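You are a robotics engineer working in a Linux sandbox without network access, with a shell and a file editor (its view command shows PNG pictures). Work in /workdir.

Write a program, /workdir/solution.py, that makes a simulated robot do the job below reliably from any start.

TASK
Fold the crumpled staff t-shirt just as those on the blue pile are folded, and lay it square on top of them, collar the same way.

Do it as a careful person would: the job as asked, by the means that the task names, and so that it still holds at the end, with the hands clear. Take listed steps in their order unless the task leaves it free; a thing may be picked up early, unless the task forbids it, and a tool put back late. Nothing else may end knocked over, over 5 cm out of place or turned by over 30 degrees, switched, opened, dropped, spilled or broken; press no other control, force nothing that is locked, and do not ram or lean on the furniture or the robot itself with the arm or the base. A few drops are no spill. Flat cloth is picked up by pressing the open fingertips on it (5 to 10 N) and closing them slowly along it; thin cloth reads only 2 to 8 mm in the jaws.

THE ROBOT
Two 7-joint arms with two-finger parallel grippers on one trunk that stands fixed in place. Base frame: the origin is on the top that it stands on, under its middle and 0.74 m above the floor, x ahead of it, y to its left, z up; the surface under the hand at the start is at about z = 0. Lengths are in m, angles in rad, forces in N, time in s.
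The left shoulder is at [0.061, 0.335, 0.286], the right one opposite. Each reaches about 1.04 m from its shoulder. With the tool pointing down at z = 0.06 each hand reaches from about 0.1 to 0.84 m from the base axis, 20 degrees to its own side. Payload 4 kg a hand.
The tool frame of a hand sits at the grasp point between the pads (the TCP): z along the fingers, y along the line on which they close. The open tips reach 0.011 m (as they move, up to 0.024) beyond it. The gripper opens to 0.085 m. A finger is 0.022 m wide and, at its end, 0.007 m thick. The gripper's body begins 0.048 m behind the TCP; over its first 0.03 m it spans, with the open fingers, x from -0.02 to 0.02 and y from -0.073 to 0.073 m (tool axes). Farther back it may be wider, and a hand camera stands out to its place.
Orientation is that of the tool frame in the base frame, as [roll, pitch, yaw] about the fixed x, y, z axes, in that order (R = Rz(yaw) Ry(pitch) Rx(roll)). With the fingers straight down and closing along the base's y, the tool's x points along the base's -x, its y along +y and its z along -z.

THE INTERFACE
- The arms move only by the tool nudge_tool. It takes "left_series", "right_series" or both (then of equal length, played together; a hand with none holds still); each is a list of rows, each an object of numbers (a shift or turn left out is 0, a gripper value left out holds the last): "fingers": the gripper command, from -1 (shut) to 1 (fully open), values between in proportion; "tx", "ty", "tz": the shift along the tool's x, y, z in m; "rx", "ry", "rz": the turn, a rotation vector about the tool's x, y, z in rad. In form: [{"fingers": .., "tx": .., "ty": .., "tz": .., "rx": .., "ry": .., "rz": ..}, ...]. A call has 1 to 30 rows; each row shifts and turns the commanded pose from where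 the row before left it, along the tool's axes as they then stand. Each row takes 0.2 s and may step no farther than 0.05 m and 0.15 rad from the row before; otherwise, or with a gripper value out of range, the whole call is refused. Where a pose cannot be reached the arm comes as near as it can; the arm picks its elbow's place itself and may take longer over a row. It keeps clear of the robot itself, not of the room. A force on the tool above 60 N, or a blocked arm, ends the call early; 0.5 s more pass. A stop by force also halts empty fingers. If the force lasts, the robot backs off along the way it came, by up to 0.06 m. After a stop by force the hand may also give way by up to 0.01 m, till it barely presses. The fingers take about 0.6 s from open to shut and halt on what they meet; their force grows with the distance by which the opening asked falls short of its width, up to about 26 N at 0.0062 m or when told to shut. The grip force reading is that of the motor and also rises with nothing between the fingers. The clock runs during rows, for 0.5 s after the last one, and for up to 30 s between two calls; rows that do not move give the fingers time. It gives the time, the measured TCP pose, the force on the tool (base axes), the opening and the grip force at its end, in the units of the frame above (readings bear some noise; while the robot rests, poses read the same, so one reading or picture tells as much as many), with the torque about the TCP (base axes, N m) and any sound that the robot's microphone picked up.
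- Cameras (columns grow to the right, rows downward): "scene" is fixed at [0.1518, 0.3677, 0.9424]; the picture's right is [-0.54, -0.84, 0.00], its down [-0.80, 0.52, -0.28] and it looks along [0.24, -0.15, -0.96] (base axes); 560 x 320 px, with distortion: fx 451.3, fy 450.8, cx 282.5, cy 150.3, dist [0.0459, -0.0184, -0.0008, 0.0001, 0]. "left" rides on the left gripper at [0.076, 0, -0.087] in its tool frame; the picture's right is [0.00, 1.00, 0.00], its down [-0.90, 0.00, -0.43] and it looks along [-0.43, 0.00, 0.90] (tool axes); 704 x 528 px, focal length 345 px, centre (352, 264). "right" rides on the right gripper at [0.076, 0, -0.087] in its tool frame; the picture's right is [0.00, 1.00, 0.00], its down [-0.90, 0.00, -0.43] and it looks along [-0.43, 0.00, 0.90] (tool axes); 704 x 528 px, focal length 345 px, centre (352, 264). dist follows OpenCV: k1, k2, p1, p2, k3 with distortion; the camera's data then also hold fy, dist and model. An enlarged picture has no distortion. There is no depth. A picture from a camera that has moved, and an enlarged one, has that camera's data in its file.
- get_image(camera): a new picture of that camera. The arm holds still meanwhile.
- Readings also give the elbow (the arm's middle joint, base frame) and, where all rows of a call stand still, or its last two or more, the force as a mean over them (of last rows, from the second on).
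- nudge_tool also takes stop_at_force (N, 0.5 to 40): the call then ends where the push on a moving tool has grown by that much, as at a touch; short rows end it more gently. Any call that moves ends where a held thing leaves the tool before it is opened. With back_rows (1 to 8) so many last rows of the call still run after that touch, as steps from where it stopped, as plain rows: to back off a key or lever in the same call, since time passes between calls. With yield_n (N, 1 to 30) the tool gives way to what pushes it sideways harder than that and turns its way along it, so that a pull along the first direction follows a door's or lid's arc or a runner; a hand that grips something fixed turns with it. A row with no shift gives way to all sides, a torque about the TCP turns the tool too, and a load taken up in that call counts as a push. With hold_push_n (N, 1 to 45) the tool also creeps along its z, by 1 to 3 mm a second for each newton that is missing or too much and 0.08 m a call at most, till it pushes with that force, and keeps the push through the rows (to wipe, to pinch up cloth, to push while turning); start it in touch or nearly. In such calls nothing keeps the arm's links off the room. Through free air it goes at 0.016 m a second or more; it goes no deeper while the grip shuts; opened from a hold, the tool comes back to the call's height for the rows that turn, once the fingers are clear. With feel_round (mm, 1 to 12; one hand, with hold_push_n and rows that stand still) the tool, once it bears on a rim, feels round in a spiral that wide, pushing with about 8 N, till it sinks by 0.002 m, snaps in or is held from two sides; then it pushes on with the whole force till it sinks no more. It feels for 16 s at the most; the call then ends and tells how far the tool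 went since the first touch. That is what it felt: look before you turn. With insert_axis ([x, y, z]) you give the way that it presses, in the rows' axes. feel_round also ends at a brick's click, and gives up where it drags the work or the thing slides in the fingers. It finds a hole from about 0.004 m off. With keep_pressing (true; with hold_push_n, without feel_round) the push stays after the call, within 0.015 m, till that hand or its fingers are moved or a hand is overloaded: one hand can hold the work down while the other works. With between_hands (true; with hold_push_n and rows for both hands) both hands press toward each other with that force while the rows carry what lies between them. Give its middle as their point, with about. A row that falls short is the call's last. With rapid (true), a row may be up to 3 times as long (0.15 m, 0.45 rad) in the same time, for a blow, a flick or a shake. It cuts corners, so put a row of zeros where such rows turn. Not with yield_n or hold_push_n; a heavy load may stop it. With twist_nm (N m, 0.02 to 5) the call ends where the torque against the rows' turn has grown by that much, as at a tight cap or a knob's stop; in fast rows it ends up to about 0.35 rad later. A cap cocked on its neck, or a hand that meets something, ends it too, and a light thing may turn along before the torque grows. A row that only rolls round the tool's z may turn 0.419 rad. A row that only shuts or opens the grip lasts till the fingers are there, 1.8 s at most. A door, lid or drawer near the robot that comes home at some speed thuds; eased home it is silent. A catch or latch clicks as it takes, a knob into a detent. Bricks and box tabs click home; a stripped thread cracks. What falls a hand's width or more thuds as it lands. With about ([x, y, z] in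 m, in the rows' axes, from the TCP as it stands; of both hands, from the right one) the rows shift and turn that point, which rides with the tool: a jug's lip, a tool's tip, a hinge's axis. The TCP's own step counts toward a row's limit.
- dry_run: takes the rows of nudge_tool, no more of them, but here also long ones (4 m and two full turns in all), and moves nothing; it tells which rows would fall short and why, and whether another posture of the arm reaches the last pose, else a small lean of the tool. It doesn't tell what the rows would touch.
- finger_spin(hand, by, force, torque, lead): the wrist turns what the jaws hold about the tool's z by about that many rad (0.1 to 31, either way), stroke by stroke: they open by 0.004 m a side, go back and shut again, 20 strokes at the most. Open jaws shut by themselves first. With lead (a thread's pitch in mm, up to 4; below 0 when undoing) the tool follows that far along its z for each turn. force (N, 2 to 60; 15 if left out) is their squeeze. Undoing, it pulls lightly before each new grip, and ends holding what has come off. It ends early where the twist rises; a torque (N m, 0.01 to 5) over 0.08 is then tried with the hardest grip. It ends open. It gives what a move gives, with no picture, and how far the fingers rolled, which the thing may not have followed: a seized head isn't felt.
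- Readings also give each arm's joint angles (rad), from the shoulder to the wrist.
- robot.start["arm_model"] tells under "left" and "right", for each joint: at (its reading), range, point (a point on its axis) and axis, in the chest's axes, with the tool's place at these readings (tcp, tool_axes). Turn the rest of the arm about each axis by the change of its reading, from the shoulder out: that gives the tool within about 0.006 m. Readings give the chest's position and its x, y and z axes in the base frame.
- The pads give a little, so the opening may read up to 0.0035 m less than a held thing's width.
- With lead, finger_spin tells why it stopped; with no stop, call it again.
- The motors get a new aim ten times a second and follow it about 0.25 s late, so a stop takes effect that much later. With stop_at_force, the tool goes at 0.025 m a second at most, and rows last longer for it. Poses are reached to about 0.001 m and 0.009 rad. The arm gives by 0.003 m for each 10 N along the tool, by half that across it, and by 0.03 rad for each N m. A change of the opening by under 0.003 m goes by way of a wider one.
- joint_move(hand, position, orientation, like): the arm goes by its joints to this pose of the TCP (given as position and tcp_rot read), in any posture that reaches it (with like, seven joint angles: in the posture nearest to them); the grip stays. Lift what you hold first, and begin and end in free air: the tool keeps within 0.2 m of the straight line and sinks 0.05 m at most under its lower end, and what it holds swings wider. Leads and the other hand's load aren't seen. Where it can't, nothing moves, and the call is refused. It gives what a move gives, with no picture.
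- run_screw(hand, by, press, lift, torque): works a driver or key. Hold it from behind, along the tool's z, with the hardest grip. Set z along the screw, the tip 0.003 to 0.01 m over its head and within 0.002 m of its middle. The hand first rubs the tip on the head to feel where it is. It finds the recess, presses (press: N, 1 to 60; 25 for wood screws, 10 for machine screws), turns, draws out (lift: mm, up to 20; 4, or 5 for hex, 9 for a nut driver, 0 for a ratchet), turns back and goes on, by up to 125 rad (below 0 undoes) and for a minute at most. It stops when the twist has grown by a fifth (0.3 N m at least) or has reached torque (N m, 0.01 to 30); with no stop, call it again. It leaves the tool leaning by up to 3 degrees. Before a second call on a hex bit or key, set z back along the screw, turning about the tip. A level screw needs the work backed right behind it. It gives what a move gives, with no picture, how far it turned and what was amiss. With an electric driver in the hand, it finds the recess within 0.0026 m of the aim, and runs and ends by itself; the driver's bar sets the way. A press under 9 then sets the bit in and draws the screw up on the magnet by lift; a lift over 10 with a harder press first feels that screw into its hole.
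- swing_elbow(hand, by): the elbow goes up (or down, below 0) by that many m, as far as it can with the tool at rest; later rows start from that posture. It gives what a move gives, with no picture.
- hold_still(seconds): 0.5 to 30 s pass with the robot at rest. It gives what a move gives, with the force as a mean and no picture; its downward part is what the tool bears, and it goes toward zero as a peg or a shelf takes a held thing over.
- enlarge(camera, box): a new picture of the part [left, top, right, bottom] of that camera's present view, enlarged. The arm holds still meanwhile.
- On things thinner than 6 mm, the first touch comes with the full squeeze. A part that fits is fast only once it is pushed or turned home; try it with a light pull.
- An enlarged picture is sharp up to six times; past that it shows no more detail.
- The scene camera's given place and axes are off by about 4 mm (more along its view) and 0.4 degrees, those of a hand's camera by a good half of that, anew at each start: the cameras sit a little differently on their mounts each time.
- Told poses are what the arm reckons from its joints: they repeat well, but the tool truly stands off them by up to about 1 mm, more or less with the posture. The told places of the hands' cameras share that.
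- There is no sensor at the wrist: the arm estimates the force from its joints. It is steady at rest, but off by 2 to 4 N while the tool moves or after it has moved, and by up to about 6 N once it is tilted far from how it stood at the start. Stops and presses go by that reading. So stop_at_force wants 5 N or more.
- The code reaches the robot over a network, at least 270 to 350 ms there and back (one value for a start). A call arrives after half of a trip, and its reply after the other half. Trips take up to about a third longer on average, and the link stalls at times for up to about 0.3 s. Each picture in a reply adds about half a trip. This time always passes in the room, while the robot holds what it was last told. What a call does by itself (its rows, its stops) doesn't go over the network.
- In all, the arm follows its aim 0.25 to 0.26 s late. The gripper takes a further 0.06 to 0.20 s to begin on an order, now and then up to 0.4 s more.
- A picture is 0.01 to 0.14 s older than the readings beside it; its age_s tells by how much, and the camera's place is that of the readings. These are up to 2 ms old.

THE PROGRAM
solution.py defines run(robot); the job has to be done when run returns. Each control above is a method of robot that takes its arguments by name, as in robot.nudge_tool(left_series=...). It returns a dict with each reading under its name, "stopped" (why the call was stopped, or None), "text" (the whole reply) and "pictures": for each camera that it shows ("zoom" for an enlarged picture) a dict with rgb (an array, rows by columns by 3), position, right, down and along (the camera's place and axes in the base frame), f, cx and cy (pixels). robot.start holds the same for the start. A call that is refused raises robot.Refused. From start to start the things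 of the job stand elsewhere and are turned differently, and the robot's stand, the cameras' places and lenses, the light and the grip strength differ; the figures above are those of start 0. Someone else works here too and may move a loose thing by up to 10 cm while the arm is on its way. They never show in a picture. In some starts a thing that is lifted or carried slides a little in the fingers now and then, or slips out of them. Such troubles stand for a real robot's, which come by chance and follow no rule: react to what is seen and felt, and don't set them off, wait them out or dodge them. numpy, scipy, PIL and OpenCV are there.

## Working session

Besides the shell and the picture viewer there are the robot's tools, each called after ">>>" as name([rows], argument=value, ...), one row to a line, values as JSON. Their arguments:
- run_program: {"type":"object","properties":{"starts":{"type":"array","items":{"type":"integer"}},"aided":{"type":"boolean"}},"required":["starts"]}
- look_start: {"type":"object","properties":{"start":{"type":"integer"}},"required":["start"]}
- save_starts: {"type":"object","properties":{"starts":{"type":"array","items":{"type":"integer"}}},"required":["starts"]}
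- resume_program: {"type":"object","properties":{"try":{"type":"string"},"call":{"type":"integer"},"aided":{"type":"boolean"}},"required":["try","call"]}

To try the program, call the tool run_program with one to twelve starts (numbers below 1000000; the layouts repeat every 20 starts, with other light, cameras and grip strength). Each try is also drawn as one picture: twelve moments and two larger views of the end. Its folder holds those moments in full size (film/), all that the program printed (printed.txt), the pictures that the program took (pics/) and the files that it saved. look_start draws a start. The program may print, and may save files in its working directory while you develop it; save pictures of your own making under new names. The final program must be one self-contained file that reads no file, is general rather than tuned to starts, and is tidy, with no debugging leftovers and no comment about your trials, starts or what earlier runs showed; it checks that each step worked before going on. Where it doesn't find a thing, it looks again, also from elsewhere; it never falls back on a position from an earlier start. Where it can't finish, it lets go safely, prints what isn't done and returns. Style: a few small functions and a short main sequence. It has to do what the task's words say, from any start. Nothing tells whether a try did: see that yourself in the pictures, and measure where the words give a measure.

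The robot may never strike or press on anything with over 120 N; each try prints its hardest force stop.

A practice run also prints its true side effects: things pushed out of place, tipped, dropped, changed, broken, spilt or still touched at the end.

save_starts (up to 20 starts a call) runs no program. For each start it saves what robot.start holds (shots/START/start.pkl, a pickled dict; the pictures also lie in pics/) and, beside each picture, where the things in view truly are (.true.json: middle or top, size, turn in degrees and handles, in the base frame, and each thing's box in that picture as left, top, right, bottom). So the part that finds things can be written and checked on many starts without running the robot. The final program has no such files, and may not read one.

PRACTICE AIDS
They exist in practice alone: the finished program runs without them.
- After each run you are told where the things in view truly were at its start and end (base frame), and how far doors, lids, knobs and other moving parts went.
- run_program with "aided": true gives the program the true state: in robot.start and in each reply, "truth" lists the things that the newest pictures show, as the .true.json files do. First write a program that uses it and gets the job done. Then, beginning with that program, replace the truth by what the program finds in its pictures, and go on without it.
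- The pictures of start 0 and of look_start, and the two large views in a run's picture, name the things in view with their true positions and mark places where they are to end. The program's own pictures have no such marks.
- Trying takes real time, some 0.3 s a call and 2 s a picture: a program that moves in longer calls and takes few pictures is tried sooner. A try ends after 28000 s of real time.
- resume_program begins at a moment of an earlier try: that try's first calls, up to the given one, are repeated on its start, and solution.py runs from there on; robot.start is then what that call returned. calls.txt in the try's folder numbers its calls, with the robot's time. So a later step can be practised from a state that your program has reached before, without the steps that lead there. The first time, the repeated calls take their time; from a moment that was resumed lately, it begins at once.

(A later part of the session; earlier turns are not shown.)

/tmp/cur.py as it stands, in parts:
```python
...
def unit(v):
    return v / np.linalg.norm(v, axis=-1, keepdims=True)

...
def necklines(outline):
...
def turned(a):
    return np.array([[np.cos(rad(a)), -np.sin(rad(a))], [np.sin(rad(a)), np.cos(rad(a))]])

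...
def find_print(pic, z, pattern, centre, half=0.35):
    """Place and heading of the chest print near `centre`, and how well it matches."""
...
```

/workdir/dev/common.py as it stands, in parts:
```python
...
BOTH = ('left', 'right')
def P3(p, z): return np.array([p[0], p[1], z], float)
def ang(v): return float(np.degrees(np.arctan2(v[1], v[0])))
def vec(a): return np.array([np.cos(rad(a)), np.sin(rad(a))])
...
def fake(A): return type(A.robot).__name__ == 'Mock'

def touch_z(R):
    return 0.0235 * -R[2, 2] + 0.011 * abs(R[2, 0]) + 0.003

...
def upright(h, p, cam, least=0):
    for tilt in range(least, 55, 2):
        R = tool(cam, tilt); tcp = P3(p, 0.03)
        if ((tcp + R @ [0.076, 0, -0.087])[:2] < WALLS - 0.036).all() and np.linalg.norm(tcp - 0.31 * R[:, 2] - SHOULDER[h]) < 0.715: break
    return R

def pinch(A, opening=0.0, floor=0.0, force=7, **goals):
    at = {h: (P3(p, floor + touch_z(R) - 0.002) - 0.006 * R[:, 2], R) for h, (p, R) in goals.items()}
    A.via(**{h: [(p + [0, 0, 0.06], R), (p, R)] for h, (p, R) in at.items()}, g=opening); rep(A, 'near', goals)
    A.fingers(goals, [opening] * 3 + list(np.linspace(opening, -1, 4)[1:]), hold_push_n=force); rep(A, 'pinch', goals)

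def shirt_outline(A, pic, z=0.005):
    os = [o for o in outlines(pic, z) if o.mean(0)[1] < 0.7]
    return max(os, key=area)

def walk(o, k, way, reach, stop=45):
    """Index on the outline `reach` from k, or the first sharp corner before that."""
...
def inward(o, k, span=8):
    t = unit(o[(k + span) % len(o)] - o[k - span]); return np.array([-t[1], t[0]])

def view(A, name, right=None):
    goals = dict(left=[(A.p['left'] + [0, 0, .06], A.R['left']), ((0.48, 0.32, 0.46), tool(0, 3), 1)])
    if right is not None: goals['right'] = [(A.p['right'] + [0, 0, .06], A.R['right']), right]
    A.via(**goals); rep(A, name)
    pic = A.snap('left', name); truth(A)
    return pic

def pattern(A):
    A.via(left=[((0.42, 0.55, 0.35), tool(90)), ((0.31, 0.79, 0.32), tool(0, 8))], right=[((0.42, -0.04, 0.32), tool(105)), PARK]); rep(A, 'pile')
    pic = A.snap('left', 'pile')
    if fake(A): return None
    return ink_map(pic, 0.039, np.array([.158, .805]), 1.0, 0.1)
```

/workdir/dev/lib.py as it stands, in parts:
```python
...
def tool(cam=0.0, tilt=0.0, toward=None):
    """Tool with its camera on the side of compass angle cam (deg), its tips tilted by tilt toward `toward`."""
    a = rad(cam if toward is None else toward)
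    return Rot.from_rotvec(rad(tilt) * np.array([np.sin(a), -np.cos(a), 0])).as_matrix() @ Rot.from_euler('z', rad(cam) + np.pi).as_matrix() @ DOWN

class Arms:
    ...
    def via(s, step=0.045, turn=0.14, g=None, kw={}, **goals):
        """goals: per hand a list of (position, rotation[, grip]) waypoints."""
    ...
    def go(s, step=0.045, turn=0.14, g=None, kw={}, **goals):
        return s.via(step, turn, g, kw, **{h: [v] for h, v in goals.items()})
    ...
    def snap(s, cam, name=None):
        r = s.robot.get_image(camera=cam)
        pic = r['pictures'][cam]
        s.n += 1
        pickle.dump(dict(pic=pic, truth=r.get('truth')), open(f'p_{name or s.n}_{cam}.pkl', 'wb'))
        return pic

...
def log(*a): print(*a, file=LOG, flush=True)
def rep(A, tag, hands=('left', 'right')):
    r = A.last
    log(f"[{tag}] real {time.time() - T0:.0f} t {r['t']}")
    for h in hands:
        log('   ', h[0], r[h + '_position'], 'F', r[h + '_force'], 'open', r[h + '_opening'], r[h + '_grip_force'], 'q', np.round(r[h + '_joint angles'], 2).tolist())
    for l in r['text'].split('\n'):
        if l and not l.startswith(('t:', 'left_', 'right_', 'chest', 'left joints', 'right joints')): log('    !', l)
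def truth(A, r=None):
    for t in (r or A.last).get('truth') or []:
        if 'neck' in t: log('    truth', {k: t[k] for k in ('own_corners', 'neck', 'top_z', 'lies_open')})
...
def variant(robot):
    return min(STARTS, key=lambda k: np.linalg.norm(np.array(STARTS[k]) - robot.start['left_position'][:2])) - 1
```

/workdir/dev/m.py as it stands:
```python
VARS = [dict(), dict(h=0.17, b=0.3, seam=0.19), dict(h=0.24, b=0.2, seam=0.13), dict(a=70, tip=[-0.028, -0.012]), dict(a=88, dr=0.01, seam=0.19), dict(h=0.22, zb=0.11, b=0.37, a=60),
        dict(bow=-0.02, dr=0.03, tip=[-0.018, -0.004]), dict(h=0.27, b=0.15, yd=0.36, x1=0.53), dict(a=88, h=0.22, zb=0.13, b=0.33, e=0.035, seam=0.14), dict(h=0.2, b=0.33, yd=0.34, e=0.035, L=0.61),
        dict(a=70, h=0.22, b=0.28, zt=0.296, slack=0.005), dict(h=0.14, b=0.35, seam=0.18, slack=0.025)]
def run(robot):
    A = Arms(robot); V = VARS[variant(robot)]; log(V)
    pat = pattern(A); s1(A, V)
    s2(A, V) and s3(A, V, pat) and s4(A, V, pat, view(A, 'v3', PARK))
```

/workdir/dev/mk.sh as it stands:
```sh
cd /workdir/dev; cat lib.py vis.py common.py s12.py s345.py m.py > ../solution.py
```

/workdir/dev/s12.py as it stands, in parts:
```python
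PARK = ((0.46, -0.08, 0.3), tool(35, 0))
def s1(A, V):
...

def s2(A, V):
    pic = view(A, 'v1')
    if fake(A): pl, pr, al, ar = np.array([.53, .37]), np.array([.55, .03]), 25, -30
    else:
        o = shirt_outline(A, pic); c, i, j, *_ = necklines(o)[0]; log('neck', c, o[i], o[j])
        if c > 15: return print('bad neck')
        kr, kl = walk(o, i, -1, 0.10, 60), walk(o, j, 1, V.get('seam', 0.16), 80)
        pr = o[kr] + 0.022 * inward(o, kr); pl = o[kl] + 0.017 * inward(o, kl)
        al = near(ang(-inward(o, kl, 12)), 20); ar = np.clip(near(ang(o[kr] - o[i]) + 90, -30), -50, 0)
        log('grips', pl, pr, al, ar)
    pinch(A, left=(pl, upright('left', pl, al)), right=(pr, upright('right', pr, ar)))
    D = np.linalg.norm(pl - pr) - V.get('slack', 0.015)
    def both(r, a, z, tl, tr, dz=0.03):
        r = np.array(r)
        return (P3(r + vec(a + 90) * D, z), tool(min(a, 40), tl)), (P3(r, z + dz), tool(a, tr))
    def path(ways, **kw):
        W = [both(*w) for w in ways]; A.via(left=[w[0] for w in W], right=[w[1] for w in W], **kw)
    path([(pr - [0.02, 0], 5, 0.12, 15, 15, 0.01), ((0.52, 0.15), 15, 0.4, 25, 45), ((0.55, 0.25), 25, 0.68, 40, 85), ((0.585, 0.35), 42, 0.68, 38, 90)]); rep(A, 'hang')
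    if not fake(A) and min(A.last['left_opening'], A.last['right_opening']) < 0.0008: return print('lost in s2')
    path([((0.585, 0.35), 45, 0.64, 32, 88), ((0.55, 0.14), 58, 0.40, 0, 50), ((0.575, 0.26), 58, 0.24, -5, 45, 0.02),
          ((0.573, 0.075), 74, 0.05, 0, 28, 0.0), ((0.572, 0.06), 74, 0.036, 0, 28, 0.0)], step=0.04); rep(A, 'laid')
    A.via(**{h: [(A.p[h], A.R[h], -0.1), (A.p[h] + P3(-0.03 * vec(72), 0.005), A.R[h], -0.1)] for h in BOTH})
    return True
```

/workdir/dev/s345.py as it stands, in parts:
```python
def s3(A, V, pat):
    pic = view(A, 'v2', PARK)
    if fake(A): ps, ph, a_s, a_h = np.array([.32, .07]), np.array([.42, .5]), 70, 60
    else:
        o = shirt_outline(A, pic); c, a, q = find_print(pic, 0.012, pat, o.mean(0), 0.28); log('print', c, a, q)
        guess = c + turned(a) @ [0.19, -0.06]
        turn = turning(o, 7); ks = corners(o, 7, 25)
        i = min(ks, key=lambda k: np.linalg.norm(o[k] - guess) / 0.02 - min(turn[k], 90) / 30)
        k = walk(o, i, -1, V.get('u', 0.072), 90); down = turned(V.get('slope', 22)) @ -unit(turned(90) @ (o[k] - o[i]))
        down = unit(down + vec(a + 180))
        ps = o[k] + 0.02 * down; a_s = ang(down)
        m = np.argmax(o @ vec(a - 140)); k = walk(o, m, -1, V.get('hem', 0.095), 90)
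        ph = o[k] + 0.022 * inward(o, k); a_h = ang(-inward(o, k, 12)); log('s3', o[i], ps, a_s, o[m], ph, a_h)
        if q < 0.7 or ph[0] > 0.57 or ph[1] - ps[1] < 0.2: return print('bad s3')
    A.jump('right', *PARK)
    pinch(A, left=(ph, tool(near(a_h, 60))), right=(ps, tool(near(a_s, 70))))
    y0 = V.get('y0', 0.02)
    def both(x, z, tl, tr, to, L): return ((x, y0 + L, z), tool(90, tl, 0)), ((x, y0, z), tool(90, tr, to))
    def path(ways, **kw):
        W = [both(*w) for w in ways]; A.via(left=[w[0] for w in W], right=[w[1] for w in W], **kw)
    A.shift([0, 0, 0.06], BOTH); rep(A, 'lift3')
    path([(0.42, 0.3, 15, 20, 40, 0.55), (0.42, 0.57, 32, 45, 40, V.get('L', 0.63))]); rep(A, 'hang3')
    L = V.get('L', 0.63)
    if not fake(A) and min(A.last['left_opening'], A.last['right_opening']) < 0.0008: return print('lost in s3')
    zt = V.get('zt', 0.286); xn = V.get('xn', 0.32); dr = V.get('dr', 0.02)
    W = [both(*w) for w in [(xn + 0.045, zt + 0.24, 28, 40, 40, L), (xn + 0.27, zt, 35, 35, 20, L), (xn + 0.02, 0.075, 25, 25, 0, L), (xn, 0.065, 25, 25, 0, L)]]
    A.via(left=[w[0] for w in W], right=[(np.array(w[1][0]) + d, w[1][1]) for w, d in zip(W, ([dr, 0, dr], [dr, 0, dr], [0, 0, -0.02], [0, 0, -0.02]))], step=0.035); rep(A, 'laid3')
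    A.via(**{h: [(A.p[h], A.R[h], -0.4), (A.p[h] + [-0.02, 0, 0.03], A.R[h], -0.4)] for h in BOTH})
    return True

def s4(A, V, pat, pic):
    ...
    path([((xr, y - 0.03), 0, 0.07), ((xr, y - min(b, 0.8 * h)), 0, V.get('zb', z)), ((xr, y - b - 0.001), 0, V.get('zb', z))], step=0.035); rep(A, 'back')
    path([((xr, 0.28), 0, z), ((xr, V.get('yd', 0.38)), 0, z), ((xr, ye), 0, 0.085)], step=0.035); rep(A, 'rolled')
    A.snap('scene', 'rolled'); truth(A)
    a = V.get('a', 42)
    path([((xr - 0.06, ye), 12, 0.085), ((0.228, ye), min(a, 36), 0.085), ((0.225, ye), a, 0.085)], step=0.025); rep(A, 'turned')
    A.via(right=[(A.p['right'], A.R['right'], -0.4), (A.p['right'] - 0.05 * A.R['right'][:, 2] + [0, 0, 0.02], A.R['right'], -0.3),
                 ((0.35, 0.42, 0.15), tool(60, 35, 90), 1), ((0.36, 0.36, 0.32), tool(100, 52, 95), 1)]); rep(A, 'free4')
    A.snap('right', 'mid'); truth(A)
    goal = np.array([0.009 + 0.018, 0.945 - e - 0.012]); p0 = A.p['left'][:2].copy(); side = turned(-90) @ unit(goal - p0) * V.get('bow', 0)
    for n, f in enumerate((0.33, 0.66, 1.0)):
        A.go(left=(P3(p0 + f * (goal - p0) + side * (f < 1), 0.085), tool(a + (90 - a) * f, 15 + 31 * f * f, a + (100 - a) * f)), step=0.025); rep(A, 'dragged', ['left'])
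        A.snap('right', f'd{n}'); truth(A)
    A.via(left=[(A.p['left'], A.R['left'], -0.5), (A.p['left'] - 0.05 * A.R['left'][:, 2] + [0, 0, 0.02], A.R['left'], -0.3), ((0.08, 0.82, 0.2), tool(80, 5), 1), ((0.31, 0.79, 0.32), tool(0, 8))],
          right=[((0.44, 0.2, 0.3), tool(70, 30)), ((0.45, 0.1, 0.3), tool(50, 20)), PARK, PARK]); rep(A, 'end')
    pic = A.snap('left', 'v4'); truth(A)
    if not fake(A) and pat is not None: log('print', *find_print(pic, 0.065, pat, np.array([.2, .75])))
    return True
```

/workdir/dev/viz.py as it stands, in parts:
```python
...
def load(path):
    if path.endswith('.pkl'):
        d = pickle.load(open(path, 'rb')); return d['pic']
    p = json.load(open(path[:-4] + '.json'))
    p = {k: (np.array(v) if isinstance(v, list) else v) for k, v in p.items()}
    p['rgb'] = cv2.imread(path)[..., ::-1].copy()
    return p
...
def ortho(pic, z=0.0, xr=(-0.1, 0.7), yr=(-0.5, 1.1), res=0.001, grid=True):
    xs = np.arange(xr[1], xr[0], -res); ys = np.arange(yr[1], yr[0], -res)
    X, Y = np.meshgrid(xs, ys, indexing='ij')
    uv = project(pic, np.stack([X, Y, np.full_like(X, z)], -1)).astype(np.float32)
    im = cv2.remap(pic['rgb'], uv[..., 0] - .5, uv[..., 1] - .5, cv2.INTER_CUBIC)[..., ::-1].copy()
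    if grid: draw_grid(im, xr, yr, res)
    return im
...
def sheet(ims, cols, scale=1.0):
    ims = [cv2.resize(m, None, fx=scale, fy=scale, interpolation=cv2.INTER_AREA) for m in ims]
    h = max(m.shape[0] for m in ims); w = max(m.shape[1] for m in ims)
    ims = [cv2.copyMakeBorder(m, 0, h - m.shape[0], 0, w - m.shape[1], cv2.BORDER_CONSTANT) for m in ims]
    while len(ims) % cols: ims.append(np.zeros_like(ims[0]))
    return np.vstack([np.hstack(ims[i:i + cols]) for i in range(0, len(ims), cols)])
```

View /workdir/dev/o.png

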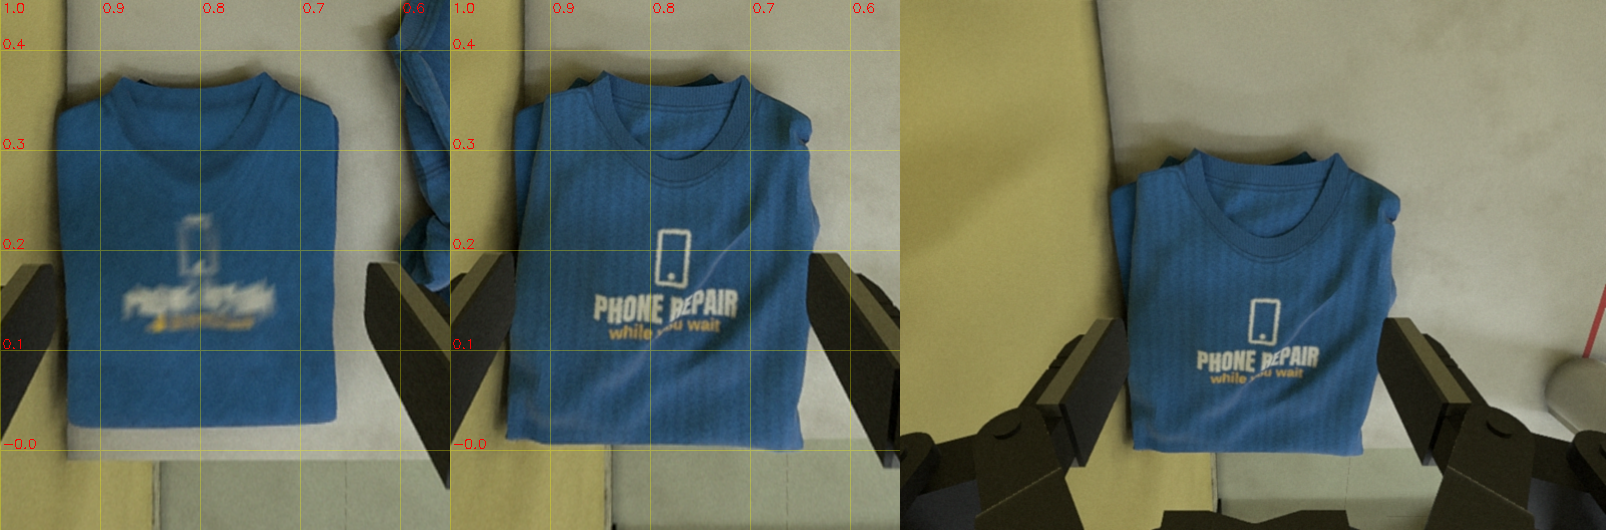

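View /workdir/dev/o1.png

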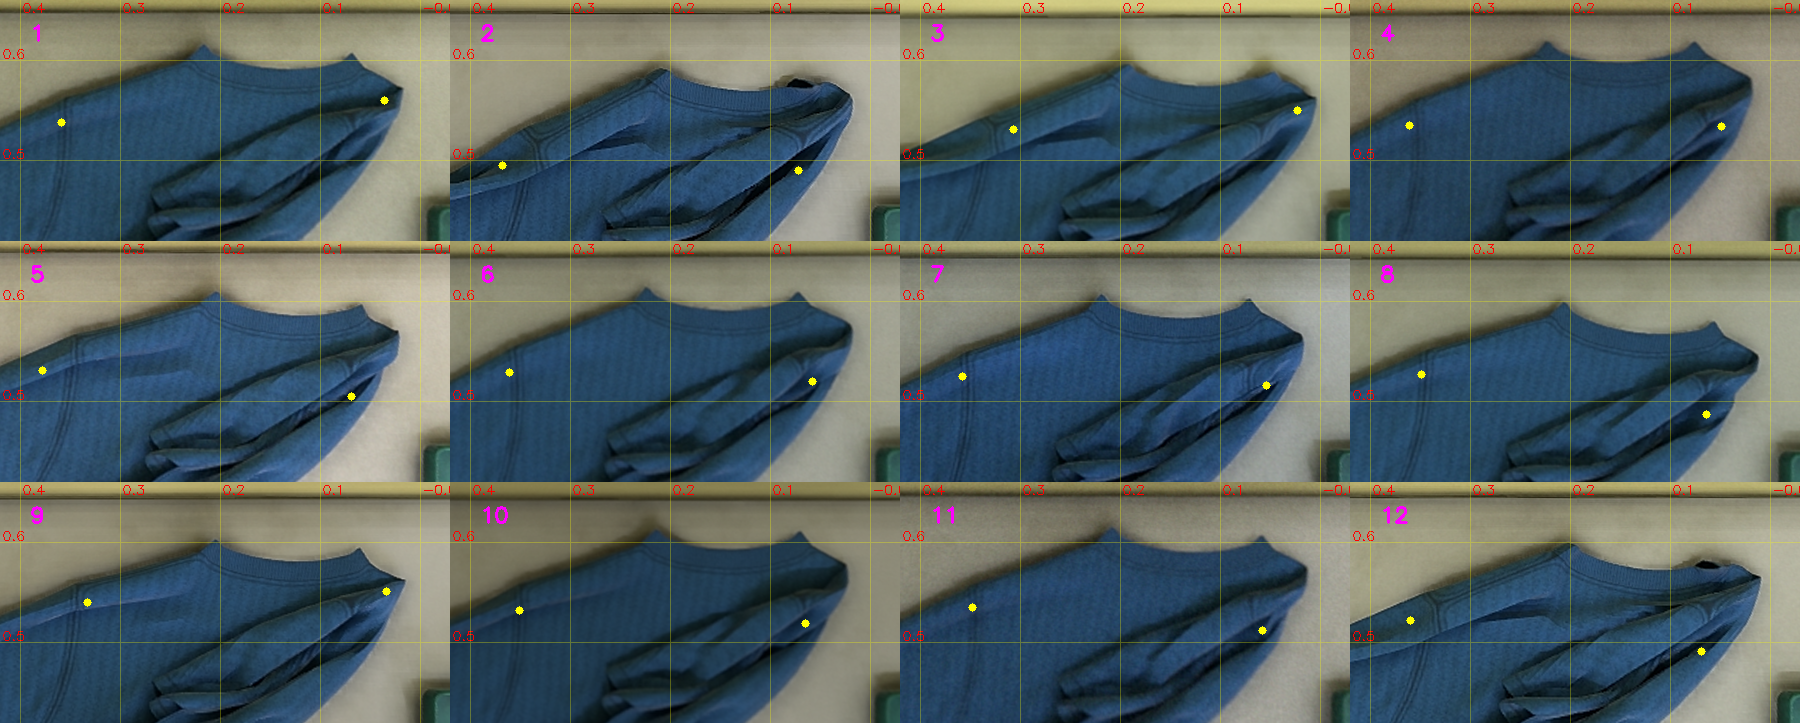

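```bash
cd /workdir/dev; cat > t.py <<'E'
from viz import *
import re
ims=[]
for s in range(1,13):
    L=open(f'/workdir/runs/011_start{s}/log.txt').read(); v=[float(x) for x in re.findall(r'-?\d+\.\d*',re.search(r'\ntip .*',L).group())]
    p=load(f'/workdir/runs/011_start{s}/p_v0_left.pkl'); cx,cy=v[:2]
    im=ortho(p,z=0.012,xr=(cx-.17,cx+.04),yr=(cy-.08,cy+.14),res=0.0005,grid=False)
    im=np.clip(im*1.5,0,255).astype(np.uint8)
    a=np.radians(v[4]); 
    for k in (-1,1):
        q=np.array(v[2:4])+k*0.021*np.array([-np.sin(a),np.cos(a)]); e=0.011*np.array([np.cos(a),np.sin(a)])
        f=lambda q:(int((cy+.14-q[1])/.0005),int((cx+.04-q[0])/.0005))
        cv2.line(im,f(q-e),f(q+e),(0,255,255),2)
    cv2.putText(im,str(s),(30,40),0,.7,(255,0,255),2); ims.append(im)
    m=re.findall(r'\[pinch\].*\n(.*)\n(.*)',L); print(s,v[2:],m[0][0][6:85]); print('      ',m[1][0][6:80],'\n      ',m[1][1][6:80]); print('   ',re.search(r'\[drag\].*\n(.*)',L).group(1)[6:80])
cv2.imwrite('o1.png',sheet(ims,4,1))
E
python3 t.py
```

```text
1 [0.56082841, 0.50170409, 5.500663895310282] [0.5628, 0.501, 0.0294] F [0.4, -1.2, 7.4] open 0.0028 43.9 q [-0.44, 0.74, -0.
       [0.5395, 0.356, 0.0265] F [0.1, -0.5, 6.4] open 0.0044 8.0 q [0.05, 0.77,  
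       [0.5636, 0.0389, 0.0269] F [0.4, 1.8, 6.9] open 0.0052 10.5 q [0.89, 1.0, 
    [0.5501, 0.0301, 0.0302] F [-0.1, 0.8, 0.4] open 0.0028 44.2 q [0.47, 0.84
2 [0.54043855, 0.44897346, -0.37106893422433984] [0.5414, 0.4506, 0.0293] F [0.2, -0.7, 7.0] open 0.0053 5.5 q [-0.36, 0.71, -0.
       [0.4948, 0.3687, 0.0285] F [-2.4, -0.3, 7.0] open 0.0053 5.3 q [0.02, 0.71 
       [0.4902, 0.0741, 0.0301] F [1.6, 0.5, 6.8] open 0.0057 7.3 q [0.92, 0.96, 
    [0.5478, 0.0304, 0.03] F [-0.5, 0.7, 4.6] open 0.0027 40.4 q [0.43, 0.84, 
3 [0.54693933, 0.49536932, 3.6563928300453554] [0.5476, 0.4966, 0.0292] F [1.3, -0.7, 7.3] open 0.0049 8.7 q [-0.42, 0.73, -0.
       [0.5324, 0.3066, 0.0272] F [2.5, -0.9, 6.8] open 0.0032 31.8 q [0.15, 0.76 
       [0.5519, 0.0241, 0.0258] F [0.5, 2.4, 7.9] open 0.0049 32.2 q [0.82, 0.98,
    [0.5465, 0.0296, 0.032] F [-0.9, 2.7, -0.7] open 0.0041 5.6 q [0.46, 0.83,
4 [0.54093478, 0.4525112, -0.04108159644436071] [0.5416, 0.4541, 0.029] F [0.5, -1.8, 8.0] open 0.0049 4.7 q [-0.37, 0.71, -0.1
       [0.5333, 0.3592, 0.0257] F [-0.5, -2.0, 7.5] open 0.0053 5.5 q [0.04, 0.77 
       [0.5363, 0.0525, 0.0282] F [0.4, 1.2, 7.2] open 0.0063 8.1 q [0.84, 1.0, 0
    [0.551, 0.0304, 0.0284] F [-0.9, 1.0, 2.2] open 0.0046 3.8 q [0.44, 0.85, 
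5 [0.58354449, 0.45718416, -1.4801953113151356] [0.5847, 0.4578, 0.0288] F [1.2, -2.2, 9.1] open 0.0046 8.3 q [-0.59, 0.79, -0.
       [0.5323, 0.3779, 0.0275] F [1.6, 1.7, 7.2] open 0.0038 40.6 q [0.11, 0.77, 
       [0.5059, 0.0685, 0.0297] F [-1.6, -1.7, 7.0] open 0.0056 7.8 q [0.9, 0.97,
    [0.5518, 0.0298, 0.0295] F [2.0, 3.8, 3.8] open 0.0035 5.0 q [0.52, 0.84, 
6 [0.53111387, 0.478716, 3.5964235432863134] [0.5308, 0.4792, 0.0288] F [-2.3, -0.3, 5.9] open 0.0032 26.7 q [-0.41, 0.7, -0
       [0.529, 0.3608, 0.0259] F [-2.1, 0.2, 7.1] open 0.0064 3.8 q [0.05, 0.76,  
       [0.5218, 0.0604, 0.028] F [0.4, 0.7, 6.8] open 0.0075 8.0 q [0.87, 0.98, 0
    [0.5487, 0.0308, 0.031] F [-1.0, 1.5, 1.9] open 0.0032 26.6 q [0.46, 0.84,
7 [0.53028137, 0.48891091, 3.5278643942860164] [0.5293, 0.4892, 0.0289] F [0.2, -2.7, 6.9] open 0.0052 4.5 q [-0.45, 0.71, -0.
       [0.5272, 0.3583, 0.0258] F [-2.1, -0.7, 7.1] open 0.0068 6.4 q [0.04, 0.75 
       [0.5184, 0.0564, 0.0275] F [3.7, 1.9, 6.9] open 0.0064 9.3 q [0.88, 0.97, 
    [0.5494, 0.0305, 0.0297] F [-0.3, 1.2, 1.1] open 0.0024 27.9 q [0.44, 0.84
8 [0.5817176, 0.41190757, -4.287441558003447] [0.5847, 0.4143, 0.0282] F [-1.5, -1.1, 8.6] open 0.0031 41.6 q [-0.44, 0.77, -
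       [0.5293, 0.3491, 0.0258] F [-0.8, -0.7, 7.2] open 0.0051 6.2 q [0.11, 0.76 
       [0.4888, 0.0666, 0.0282] F [2.3, 3.1, 6.3] open 0.0035 41.8 q [0.91, 0.94,
    [0.5299, 0.0294, 0.0306] F [-1.2, -0.2, 0.8] open 0.0027 42.2 q [0.49, 0.8
9 [0.5950173, 0.44417206, 0.06274853046866369] [0.5954, 0.4452, 0.0292] F [0.4, -0.8, 9.8] open 0.004 6.5 q [-0.63, 0.85, -0.4
       [0.5398, 0.332, 0.0278] F [2.3, -1.0, 7.4] open 0.0024 45.0 q [0.25, 0.77, 
       [0.5519, 0.0367, 0.0263] F [0.4, 2.6, 6.6] open 0.0052 8.5 q [0.8, 1.0, 0.
    [0.5515, 0.0298, 0.0317] F [1.5, 3.7, 2.7] open 0.0036 5.0 q [0.58, 0.84, 
10 [0.57126286, 0.47915788, 3.9887526294778404] [0.5707, 0.4795, 0.0301] F [-1.7, -0.8, 6.9] open 0.0032 28.7 q [-0.47, 0.74, -
       [0.5328, 0.3523, 0.0267] F [0.1, -1.8, 7.1] open 0.0069 4.9 q [0.12, 0.76, 
       [0.5217, 0.0665, 0.0276] F [1.7, 1.5, 6.1] open 0.0071 9.2 q [0.87, 0.99, 
    [0.5506, 0.0303, 0.0302] F [0.7, -0.2, 0.3] open 0.0032 28.8 q [0.49, 0.84
11 [0.56188716, 0.42748393, -0.9790878896442656] [0.5618, 0.4271, 0.0281] F [-1.7, -0.3, 7.1] open 0.0048 5.5 q [-0.32, 0.72, -0
       [0.5353, 0.3477, 0.0266] F [-0.7, -0.2, 7.4] open 0.0041 23.7 q [0.02, 0.7 
       [0.5133, 0.0611, 0.0292] F [-0.6, -0.6, 7.2] open 0.0048 24.4 q [0.87, 0.9
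    [0.5497, 0.0306, 0.0309] F [-0.5, 0.3, 0.7] open 0.0043 5.2 q [0.41, 0.85,
12 [0.56422835, 0.49376248, 2.2973532251255335] [0.5649, 0.4932, 0.0294] F [0.0, -0.6, 7.5] open 0.004 6.7 q [-0.48, 0.74, -0.1
       [0.5228, 0.3608, 0.0274] F [-0.1, -0.6, 6.0] open 0.0051 5.1 q [0.07, 0.75 
       [0.4933, 0.0695, 0.0288] F [4.5, 1.1, 6.9] open 0.004 44.8 q [0.92, 0.95, 
    [0.5489, 0.0301, 0.0303] F [-0.7, 1.1, 1.8] open 0.004 6.4 q [0.48, 0.84, 
```

View /workdir/dev/o1.png

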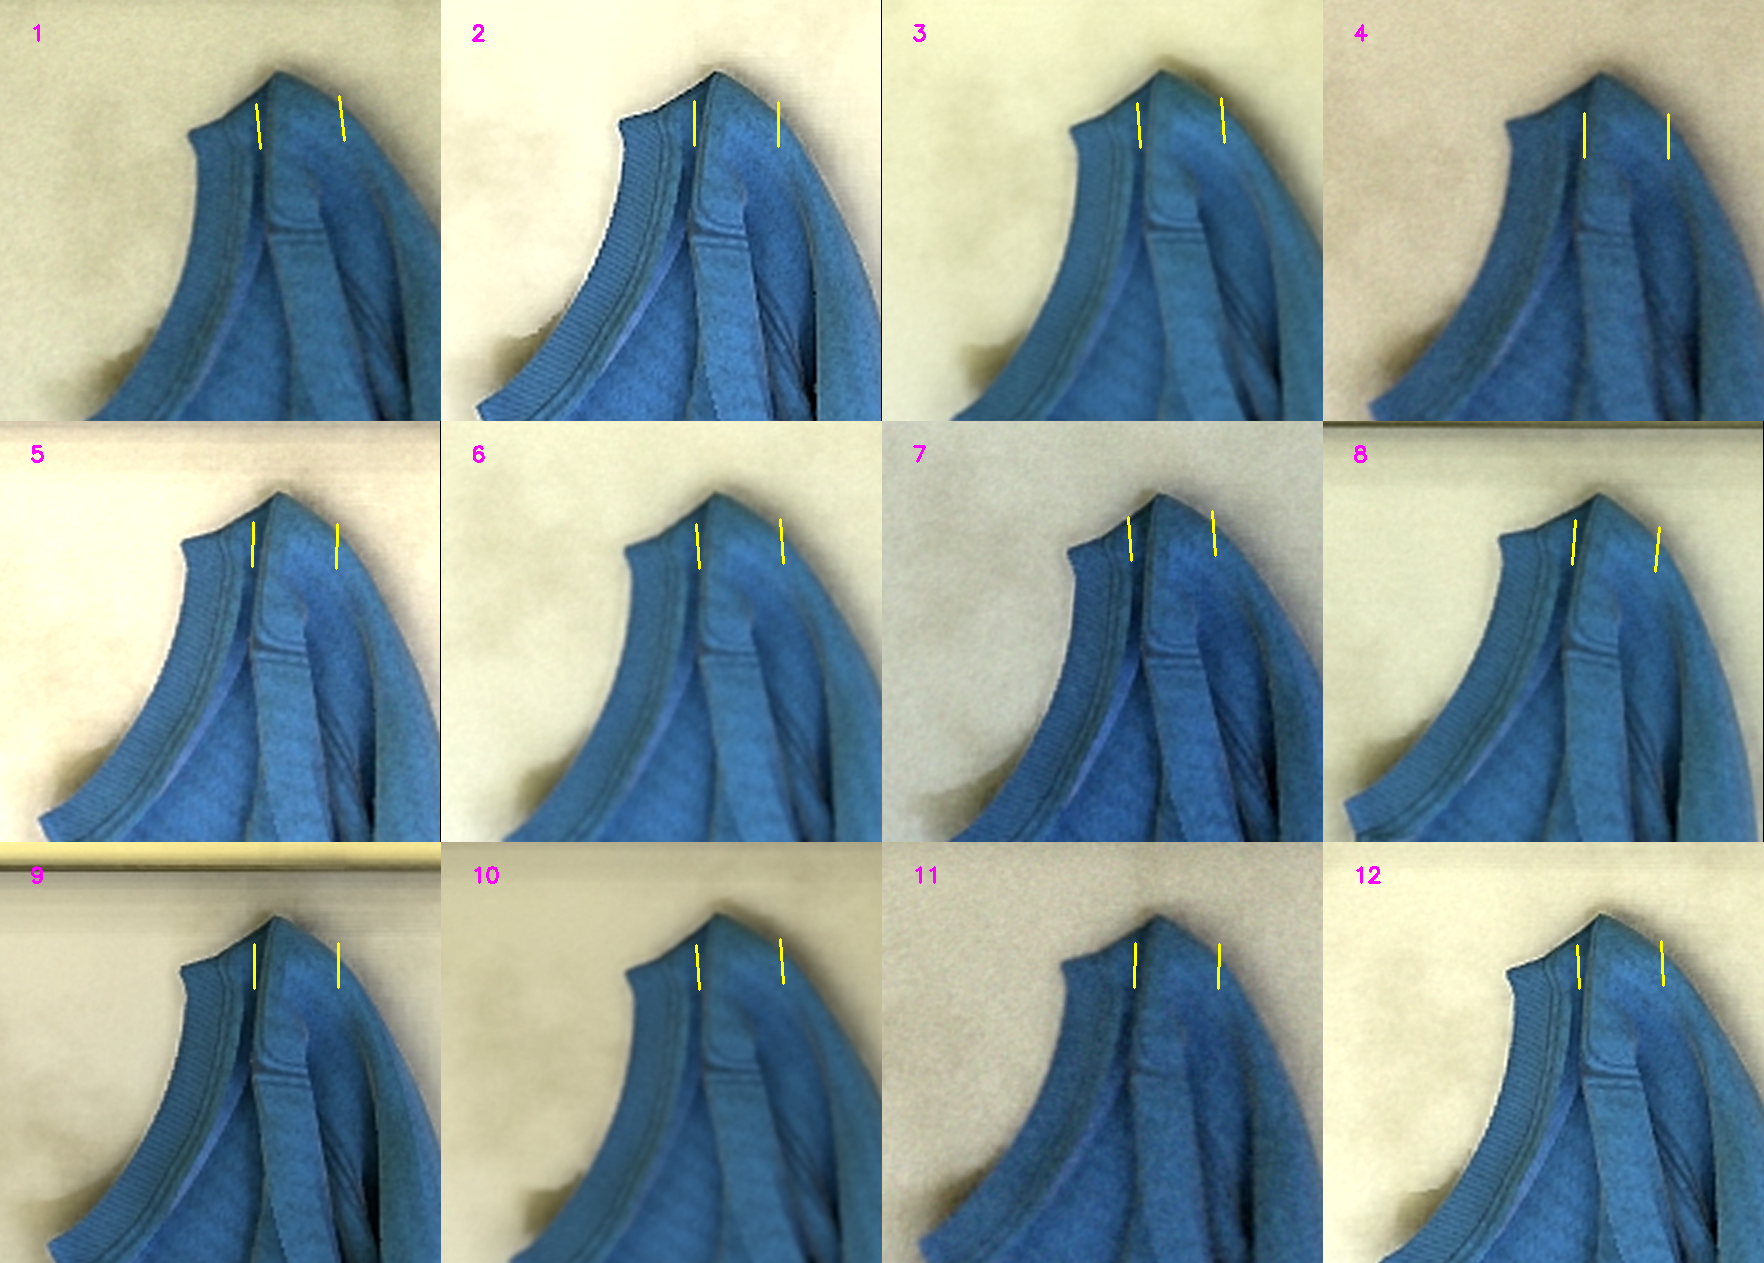

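```bash
cd /workdir/dev; cat > t.py <<'E'
from viz import *
import re
ims=[]
for s in (1,3,9,4,2,6):
    L=open(f'/workdir/runs/011_start{s}/log.txt').read(); v=[float(x) for x in re.findall(r'-?\d+\.\d*',re.search(r'grips.*',L).group())]
    p=load(f'/workdir/runs/011_start{s}/p_v1_left.pkl')
    im=ortho(p,z=0.012,xr=(0.44,0.64),yr=(-0.02,0.40),res=0.0006,grid=False)
    im=np.clip(im*1.7,0,255).astype(np.uint8)
    f=lambda q:(int((.40-q[1])/.0006),int((.64-q[0])/.0006))
    for c,a in ((v[:2],v[4]),(v[2:4],v[5])):
      a=np.radians(a)
      for k in (-1,1):
        q=np.array(c)+k*0.021*np.array([-np.sin(a),np.cos(a)]); e=0.011*np.array([np.cos(a),np.sin(a)])
        cv2.line(im,f(q-e),f(q+e),(0,255,255),1)
    cv2.putText(im,str(s),(30,40),0,.7,(255,0,255),2); ims.append(im)
    p=load(f'/workdir/runs/011_start{s}/p_v2_left.pkl')
    im=ortho(p,z=0.012,xr=(0.22,0.62),yr=(-0.03,0.22),res=0.0006,grid=False)
    ims.append(np.rot90(np.clip(im*1.7,0,255).astype(np.uint8)).copy()[:333])
cv2.imwrite('o1.png',sheet(ims,2,.9))
E
python3 t.py
```

```text
(no output)
```

View /workdir/dev/o1.png

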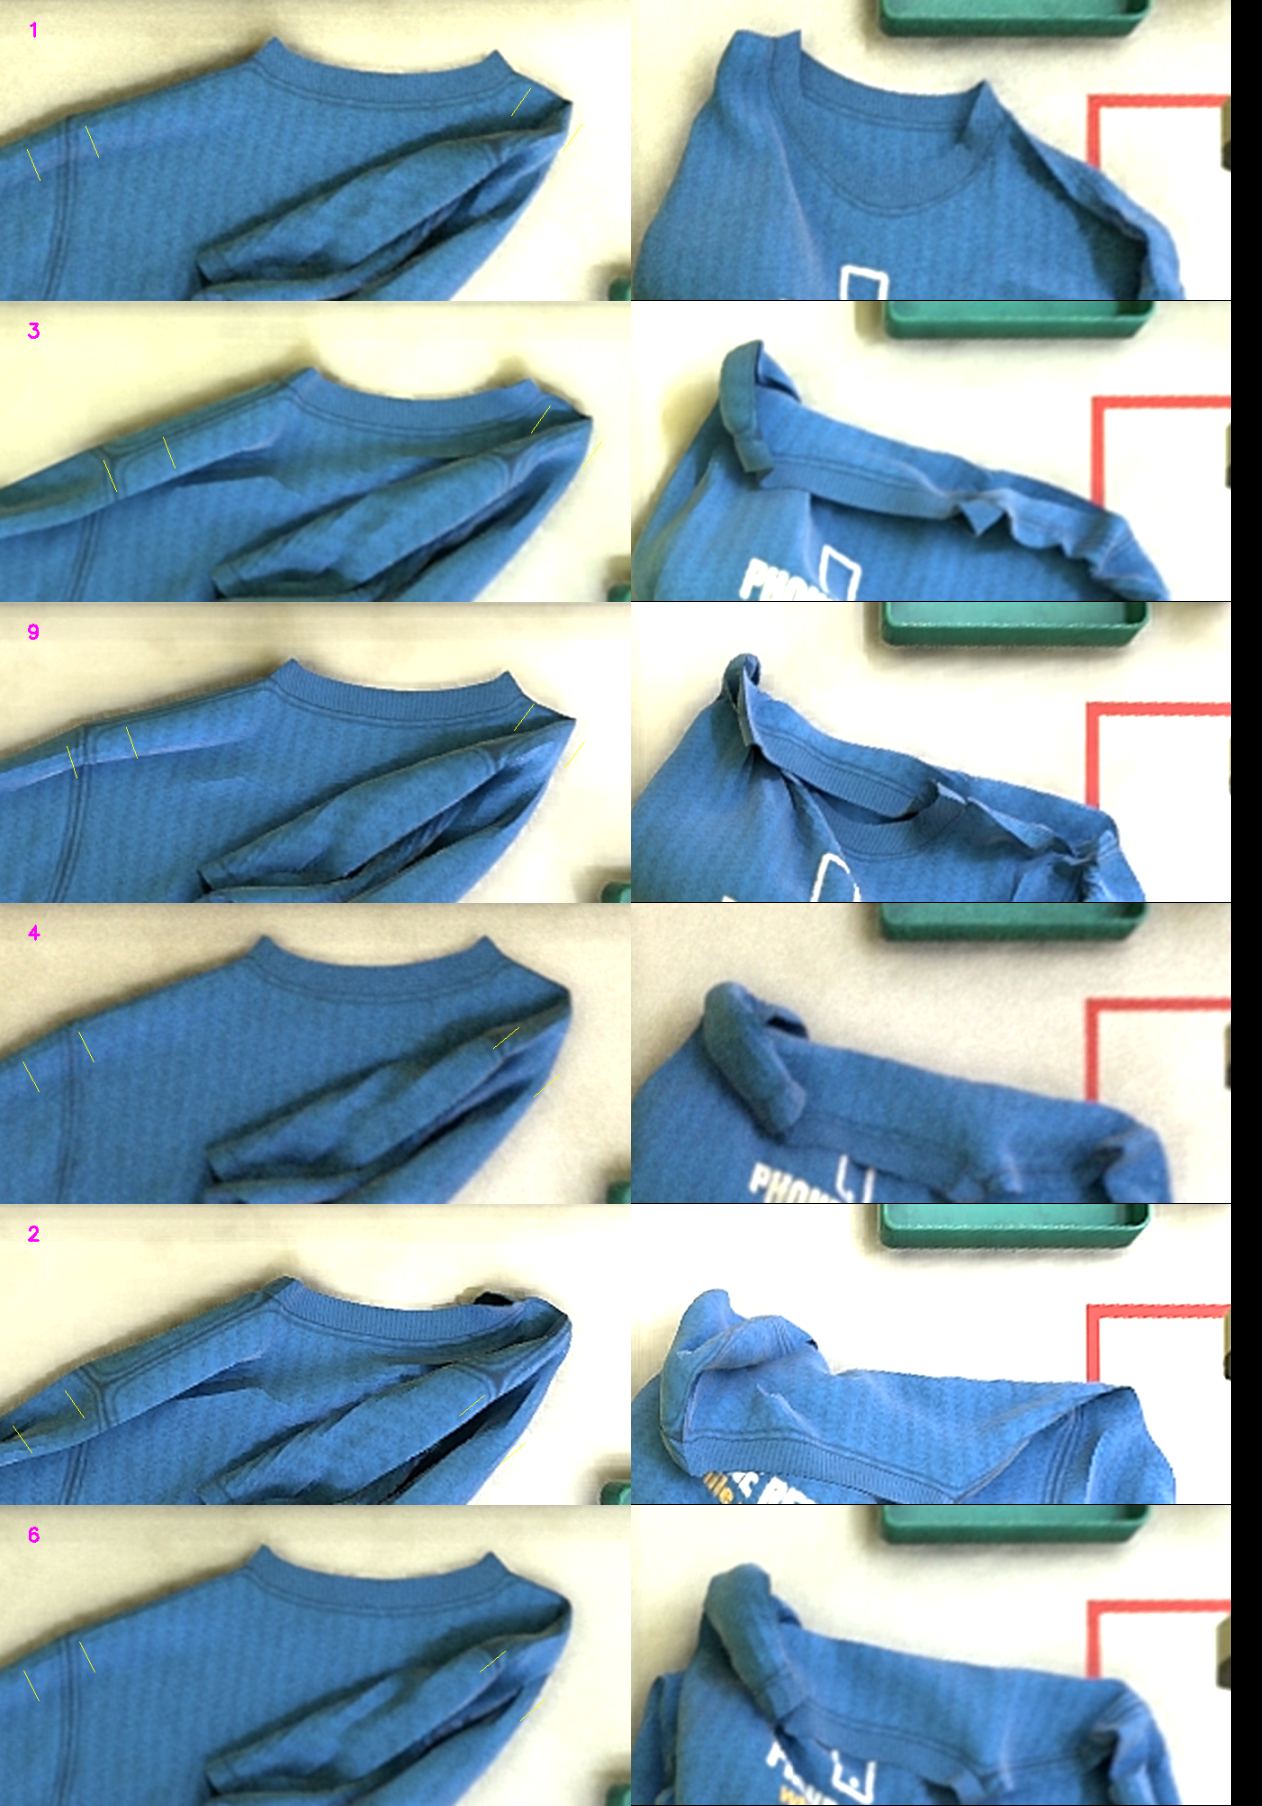

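```bash
cd /workdir/dev; python3 - <<'E'
s=open('s12.py').read()
a=s.index("def s2(")
s=s[:a]+'''def s2(A, V):
    pic = view(A, 'v1')
    ul, ur = V.get('ul', 0.12), V.get('ur', 0.015)
    if fake(A): pl, pr, al, ar = np.array([.6 - 0.4 * ul, .21 + ul]), np.array([.585 - 0.5 * ur, .075 - ur]), 25, -30
    else:
        o = shirt_outline(A, pic); c, i, j, *_ = necklines(o)[0]; log('neck', c, o[i], o[j])
        if c > 15: return print('bad neck')
        up = turned(-90) @ unit(o[j] - o[i]); kl = walk(o, j, 1, ul, 80)
        pl = o[kl] + V.get('dl', 0.012) * inward(o, kl); al = ang(-inward(o, kl, 12))
        ar = ang(up) - 25; pr = o[i] + turned(ar) @ [-V.get('dr2', 0.017), -ur]
        log('grips', pl, pr, al, ar)
    sl, sr = V.get('sl', 0), V.get('sr', 0)
    def spin(R, a): return R @ Rot.from_euler('z', -a, degrees=True).as_matrix()
    Rl = tool(al + sl, 6, al) if sl else upright('left', pl, al)
    Rr = tool(ar + sr, 14, 15) if sr else upright('right', pr, ar)
    pinch(A, left=(pl, Rl), right=(pr, Rr))
    D = np.linalg.norm(pl - pr) - V.get('slack', 0.015)
    def both(r, a, z, tl, tr, dz=0.03):
        r = np.array(r)
        return (P3(r + vec(a + 90) * D, z), spin(tool(min(a, 40), tl), sl)), (P3(r, z + dz * V.get('dz', 0.5)), spin(tool(a, tr), sr))
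    def path(ways, **kw):
        W = [both(*w) for w in ways]; A.via(left=[w[0] for w in W], right=[w[1] for w in W], **kw)
    path([(pr - [0.02, 0], 5, 0.12, 15, 15, 0.01), ((0.52, 0.15), 15, 0.4, 25, 45), ((0.55, 0.25), 25, 0.69, 40, 85), ((0.58, 0.35), 42, 0.70, 38, 90)]); rep(A, 'hang')
    if not fake(A) and min(A.last['left_opening'], A.last['right_opening']) < 0.0008: return print('lost in s2')
    e = (0.05 - ur) * 0.8
    path([((0.58, 0.35), 45, 0.66, 32, 88), ((0.55 - e / 2, 0.14), 58, 0.42, 0, 50), ((0.575 - e, 0.26), 58, 0.25, -5, 45, 0.02),
          ((0.573 - e, 0.075), 74, 0.05, 0, 35, 0.0), ((0.572 - e, 0.055), 74, 0.036, 0, 35, 0.0)], step=0.04); rep(A, 'laid')
    A.via(**{h: [(A.p[h], A.R[h], -0.1), (A.p[h] + P3(-0.03 * vec(72), 0.005), A.R[h], -0.1)] for h in BOTH})
    return True
'''
open('s12.py','w').write(s)
s=open('s345.py').read()
s=s.replace("if q < 0.7 or ph[0] > 0.57 or ph[1] - ps[1] < 0.2: return print('bad s3')","if q < 0.7 or ph[0] > 0.57 or ph[1] - ps[1] < 0.2 or np.linalg.norm(o[i] - guess) > 0.04: return print('bad s3')")
s=s.replace("goal = np.array([0.009 + 0.018, 0.945 - e - 0.012])","goal = np.array([0.009 + 0.026, 0.945 - e - 0.012])")
s=s.replace("side * (f < 1), 0.085)","side * (f < 1), V.get('zd', 0.085))")
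a=s.index("    A.via(left=[(A.p['left'], A.R['left'], -0.5)")
s=s[:a]+'''    A.via(left=[(A.p['left'], A.R['left'], -0.5), (A.p['left'] - 0.05 * A.R['left'][:, 2] + [0, 0, 0.02], A.R['left'], -0.3), ((0.1, 0.8, 0.22), tool(90, 15), 1), OVER],
          right=[((0.44, 0.2, 0.3), tool(70, 30)), ((0.45, 0.1, 0.3), tool(50, 20)), PARK, PARK]); rep(A, 'end')
    pic = A.snap('left', 'v4'); truth(A)
    if not fake(A) and pat is not None: log('print', *find_print(pic, 0.06, pat, np.array([.2, .75])))
    fix = V.get('fix')
    if fix in ('near', 'far'):
        p, d, R = (np.array([0.04, 0.69]), [-0.012, -0.012], tool(140, 10)) if fix == 'near' else (np.array([0.31, 0.90]), [0.012, 0.015], tool(60, 35, 80))
        pinch(A, floor=0.045, left=(p, R)); A.via(left=[(A.p['left'] + P3(d, 0.006), R)], step=0.01)
        A.via(left=[(A.p['left'], R, -0.4), (A.p['left'] + [0, 0, 0.04], R, -0.4), (OVER[0], OVER[1], 1)])
    elif fix == 'stroke':
        for q, R in (((0.05, 0.68), tool(135)), ((0.31, 0.89), tool(110, 30, 90))):
            z = V.get('zs', 0.052) + touch_z(R)
            A.via(left=[((0.17, 0.79, z + 0.04), R, -0.2), ((0.17, 0.79, z), R), (P3(q, z), R), (P3(q, z + 0.04), R)], step=0.025); rep(A, 'stroke', ['left'])
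        A.go(left=(OVER[0], OVER[1], 1))
    if fix: A.snap('left', 'v5'); truth(A)
    return True
'''
open('s345.py','w').write(s)
s=open('common.py').read()
s=s.replace("""((0.31, 0.79, 0.32), tool(0, 8))], right""","""OVER], right""").replace("PARK = ((","OVER = ((0.19, 0.745, 0.39), tool(90, 12))\nPARK = ((")
open('common.py','w').write(s)
open('m.py','w').write('''VARS = [dict(ul=0.16, a=88, fix='near'), dict(ul=0.12, a=75, fix='far'), dict(ul=0.09, a=88, zd=0.073, fix='stroke'), dict(ul=0.072, a=60, zd=0.073, fix='far'),
        dict(ul=0.12, ur=0.035, dr2=0.014, a=88, zd=0.073, fix='far'), dict(ul=0.09, ur=0.035, dr2=0.014, a=75, zd=0.073, fix='near'), dict(ul=0.16, ur=0.035, dr2=0.014, a=75, fix='stroke'),
        dict(ul=0.12, sl=90, a=88, zd=0.1, fix='stroke', zs=0.056), dict(ul=0.16, sl=90, ur=0.035, dr2=0.014, a=60, fix='near'), dict(ul=0.12, sl=90, sr=-90, ur=0.025, a=88, fix='far'),
        dict(ul=0.09, sl=90, a=75, zd=0.073, fix='stroke', zs=0.056), dict(ul=0.16, sl=90, sr=-90, ur=0.025, a=80, fix='near')]
def run(robot):
    A = Arms(robot); V = VARS[variant(robot)]; log(V)
    pat = pattern(A); s1(A, V)
    s2(A, V) and s3(A, V, pat) and s4(A, V, pat, view(A, 'v3', PARK))
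''')
E
sh mk.sh; python3 mock.py 1 2 3 4 5 6 7 8 9 10 11 12
```

```text
=== start 1Traceback (most recent call last):
  File "/workdir/dev/mock.py", line 104, in <module>
    print('=== start', st); ns = {}; exec(src, ns); m = Mock(int(st)); ns['run'](m); print('sim time', round(m.t))
                                                                       ~~~~~~~~~^^^
  File "<string>", line 371, in run
  File "<string>", line 245, in pattern
NameError: name 'OVER' is not defined
```

```bash
cd /workdir/dev; tail -8 common.py; echo; echo "OVER = ((0.19, 0.745, 0.39), tool(90, 12))" >> common.py; tail -3 common.py; sh mk.sh; python3 mock.py 1 2 3 4 5 6 7 8 9 10 11 12
```

```text
    pic = A.snap('left', name); truth(A)
    return pic

def pattern(A):
    A.via(left=[((0.42, 0.55, 0.35), tool(90)), OVER], right=[((0.42, -0.04, 0.32), tool(105)), PARK]); rep(A, 'pile')
    pic = A.snap('left', 'pile')
    if fake(A): return None
    return ink_map(pic, 0.039, np.array([.158, .805]), 1.0, 0.1)

    if fake(A): return None
    return ink_map(pic, 0.039, np.array([.158, .805]), 1.0, 0.1)
OVER = ((0.19, 0.745, 0.39), tool(90, 12))
=== start 1
sim time 121
=== start 2
   WARN call 48 {'left cam wally': 0.005}
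   WARN call 49 {'left cam wally': 0.005}
sim time 120
=== start 3
sim time 124
=== start 4
   WARN call 48 {'left cam wally': 0.004}
   WARN call 49 {'left cam wally': 0.004}
sim time 120
=== start 5
   WARN call 48 {'left cam wally': 0.004}
   WARN call 49 {'left cam wally': 0.004}
sim time 121
=== start 6
sim time 120
=== start 7
sim time 124
=== start 8
sim time 126
=== start 9
   WARN call 15 {'left j4': 2.47}
sim time 123
=== start 10
   WARN call 15 {'right cam wallx': 0.008}
   WARN call 16 {'right cam wallx': 0.009}
   WARN call 48 {'left cam wally': 0.004}
   WARN call 49 {'left cam wally': 0.004}
sim time 124
=== start 11
sim time 126
=== start 12
   WARN call 15 {'right cam wallx': 0.008}
   WARN call 16 {'right cam wallx': 0.009}
sim time 124
```

```bash
cd /workdir/dev; sed -i 's/tool(60, 35, 80))/tool(50, 40, 80))/' s345.py; sh mk.sh; python3 mock.py 2 4 5 10
```

```text
=== start 2
sim time 120
=== start 4
sim time 120
=== start 5
sim time 121
=== start 10
   WARN call 15 {'right cam wallx': 0.008}
   WARN call 16 {'right cam wallx': 0.009}
sim time 124
```

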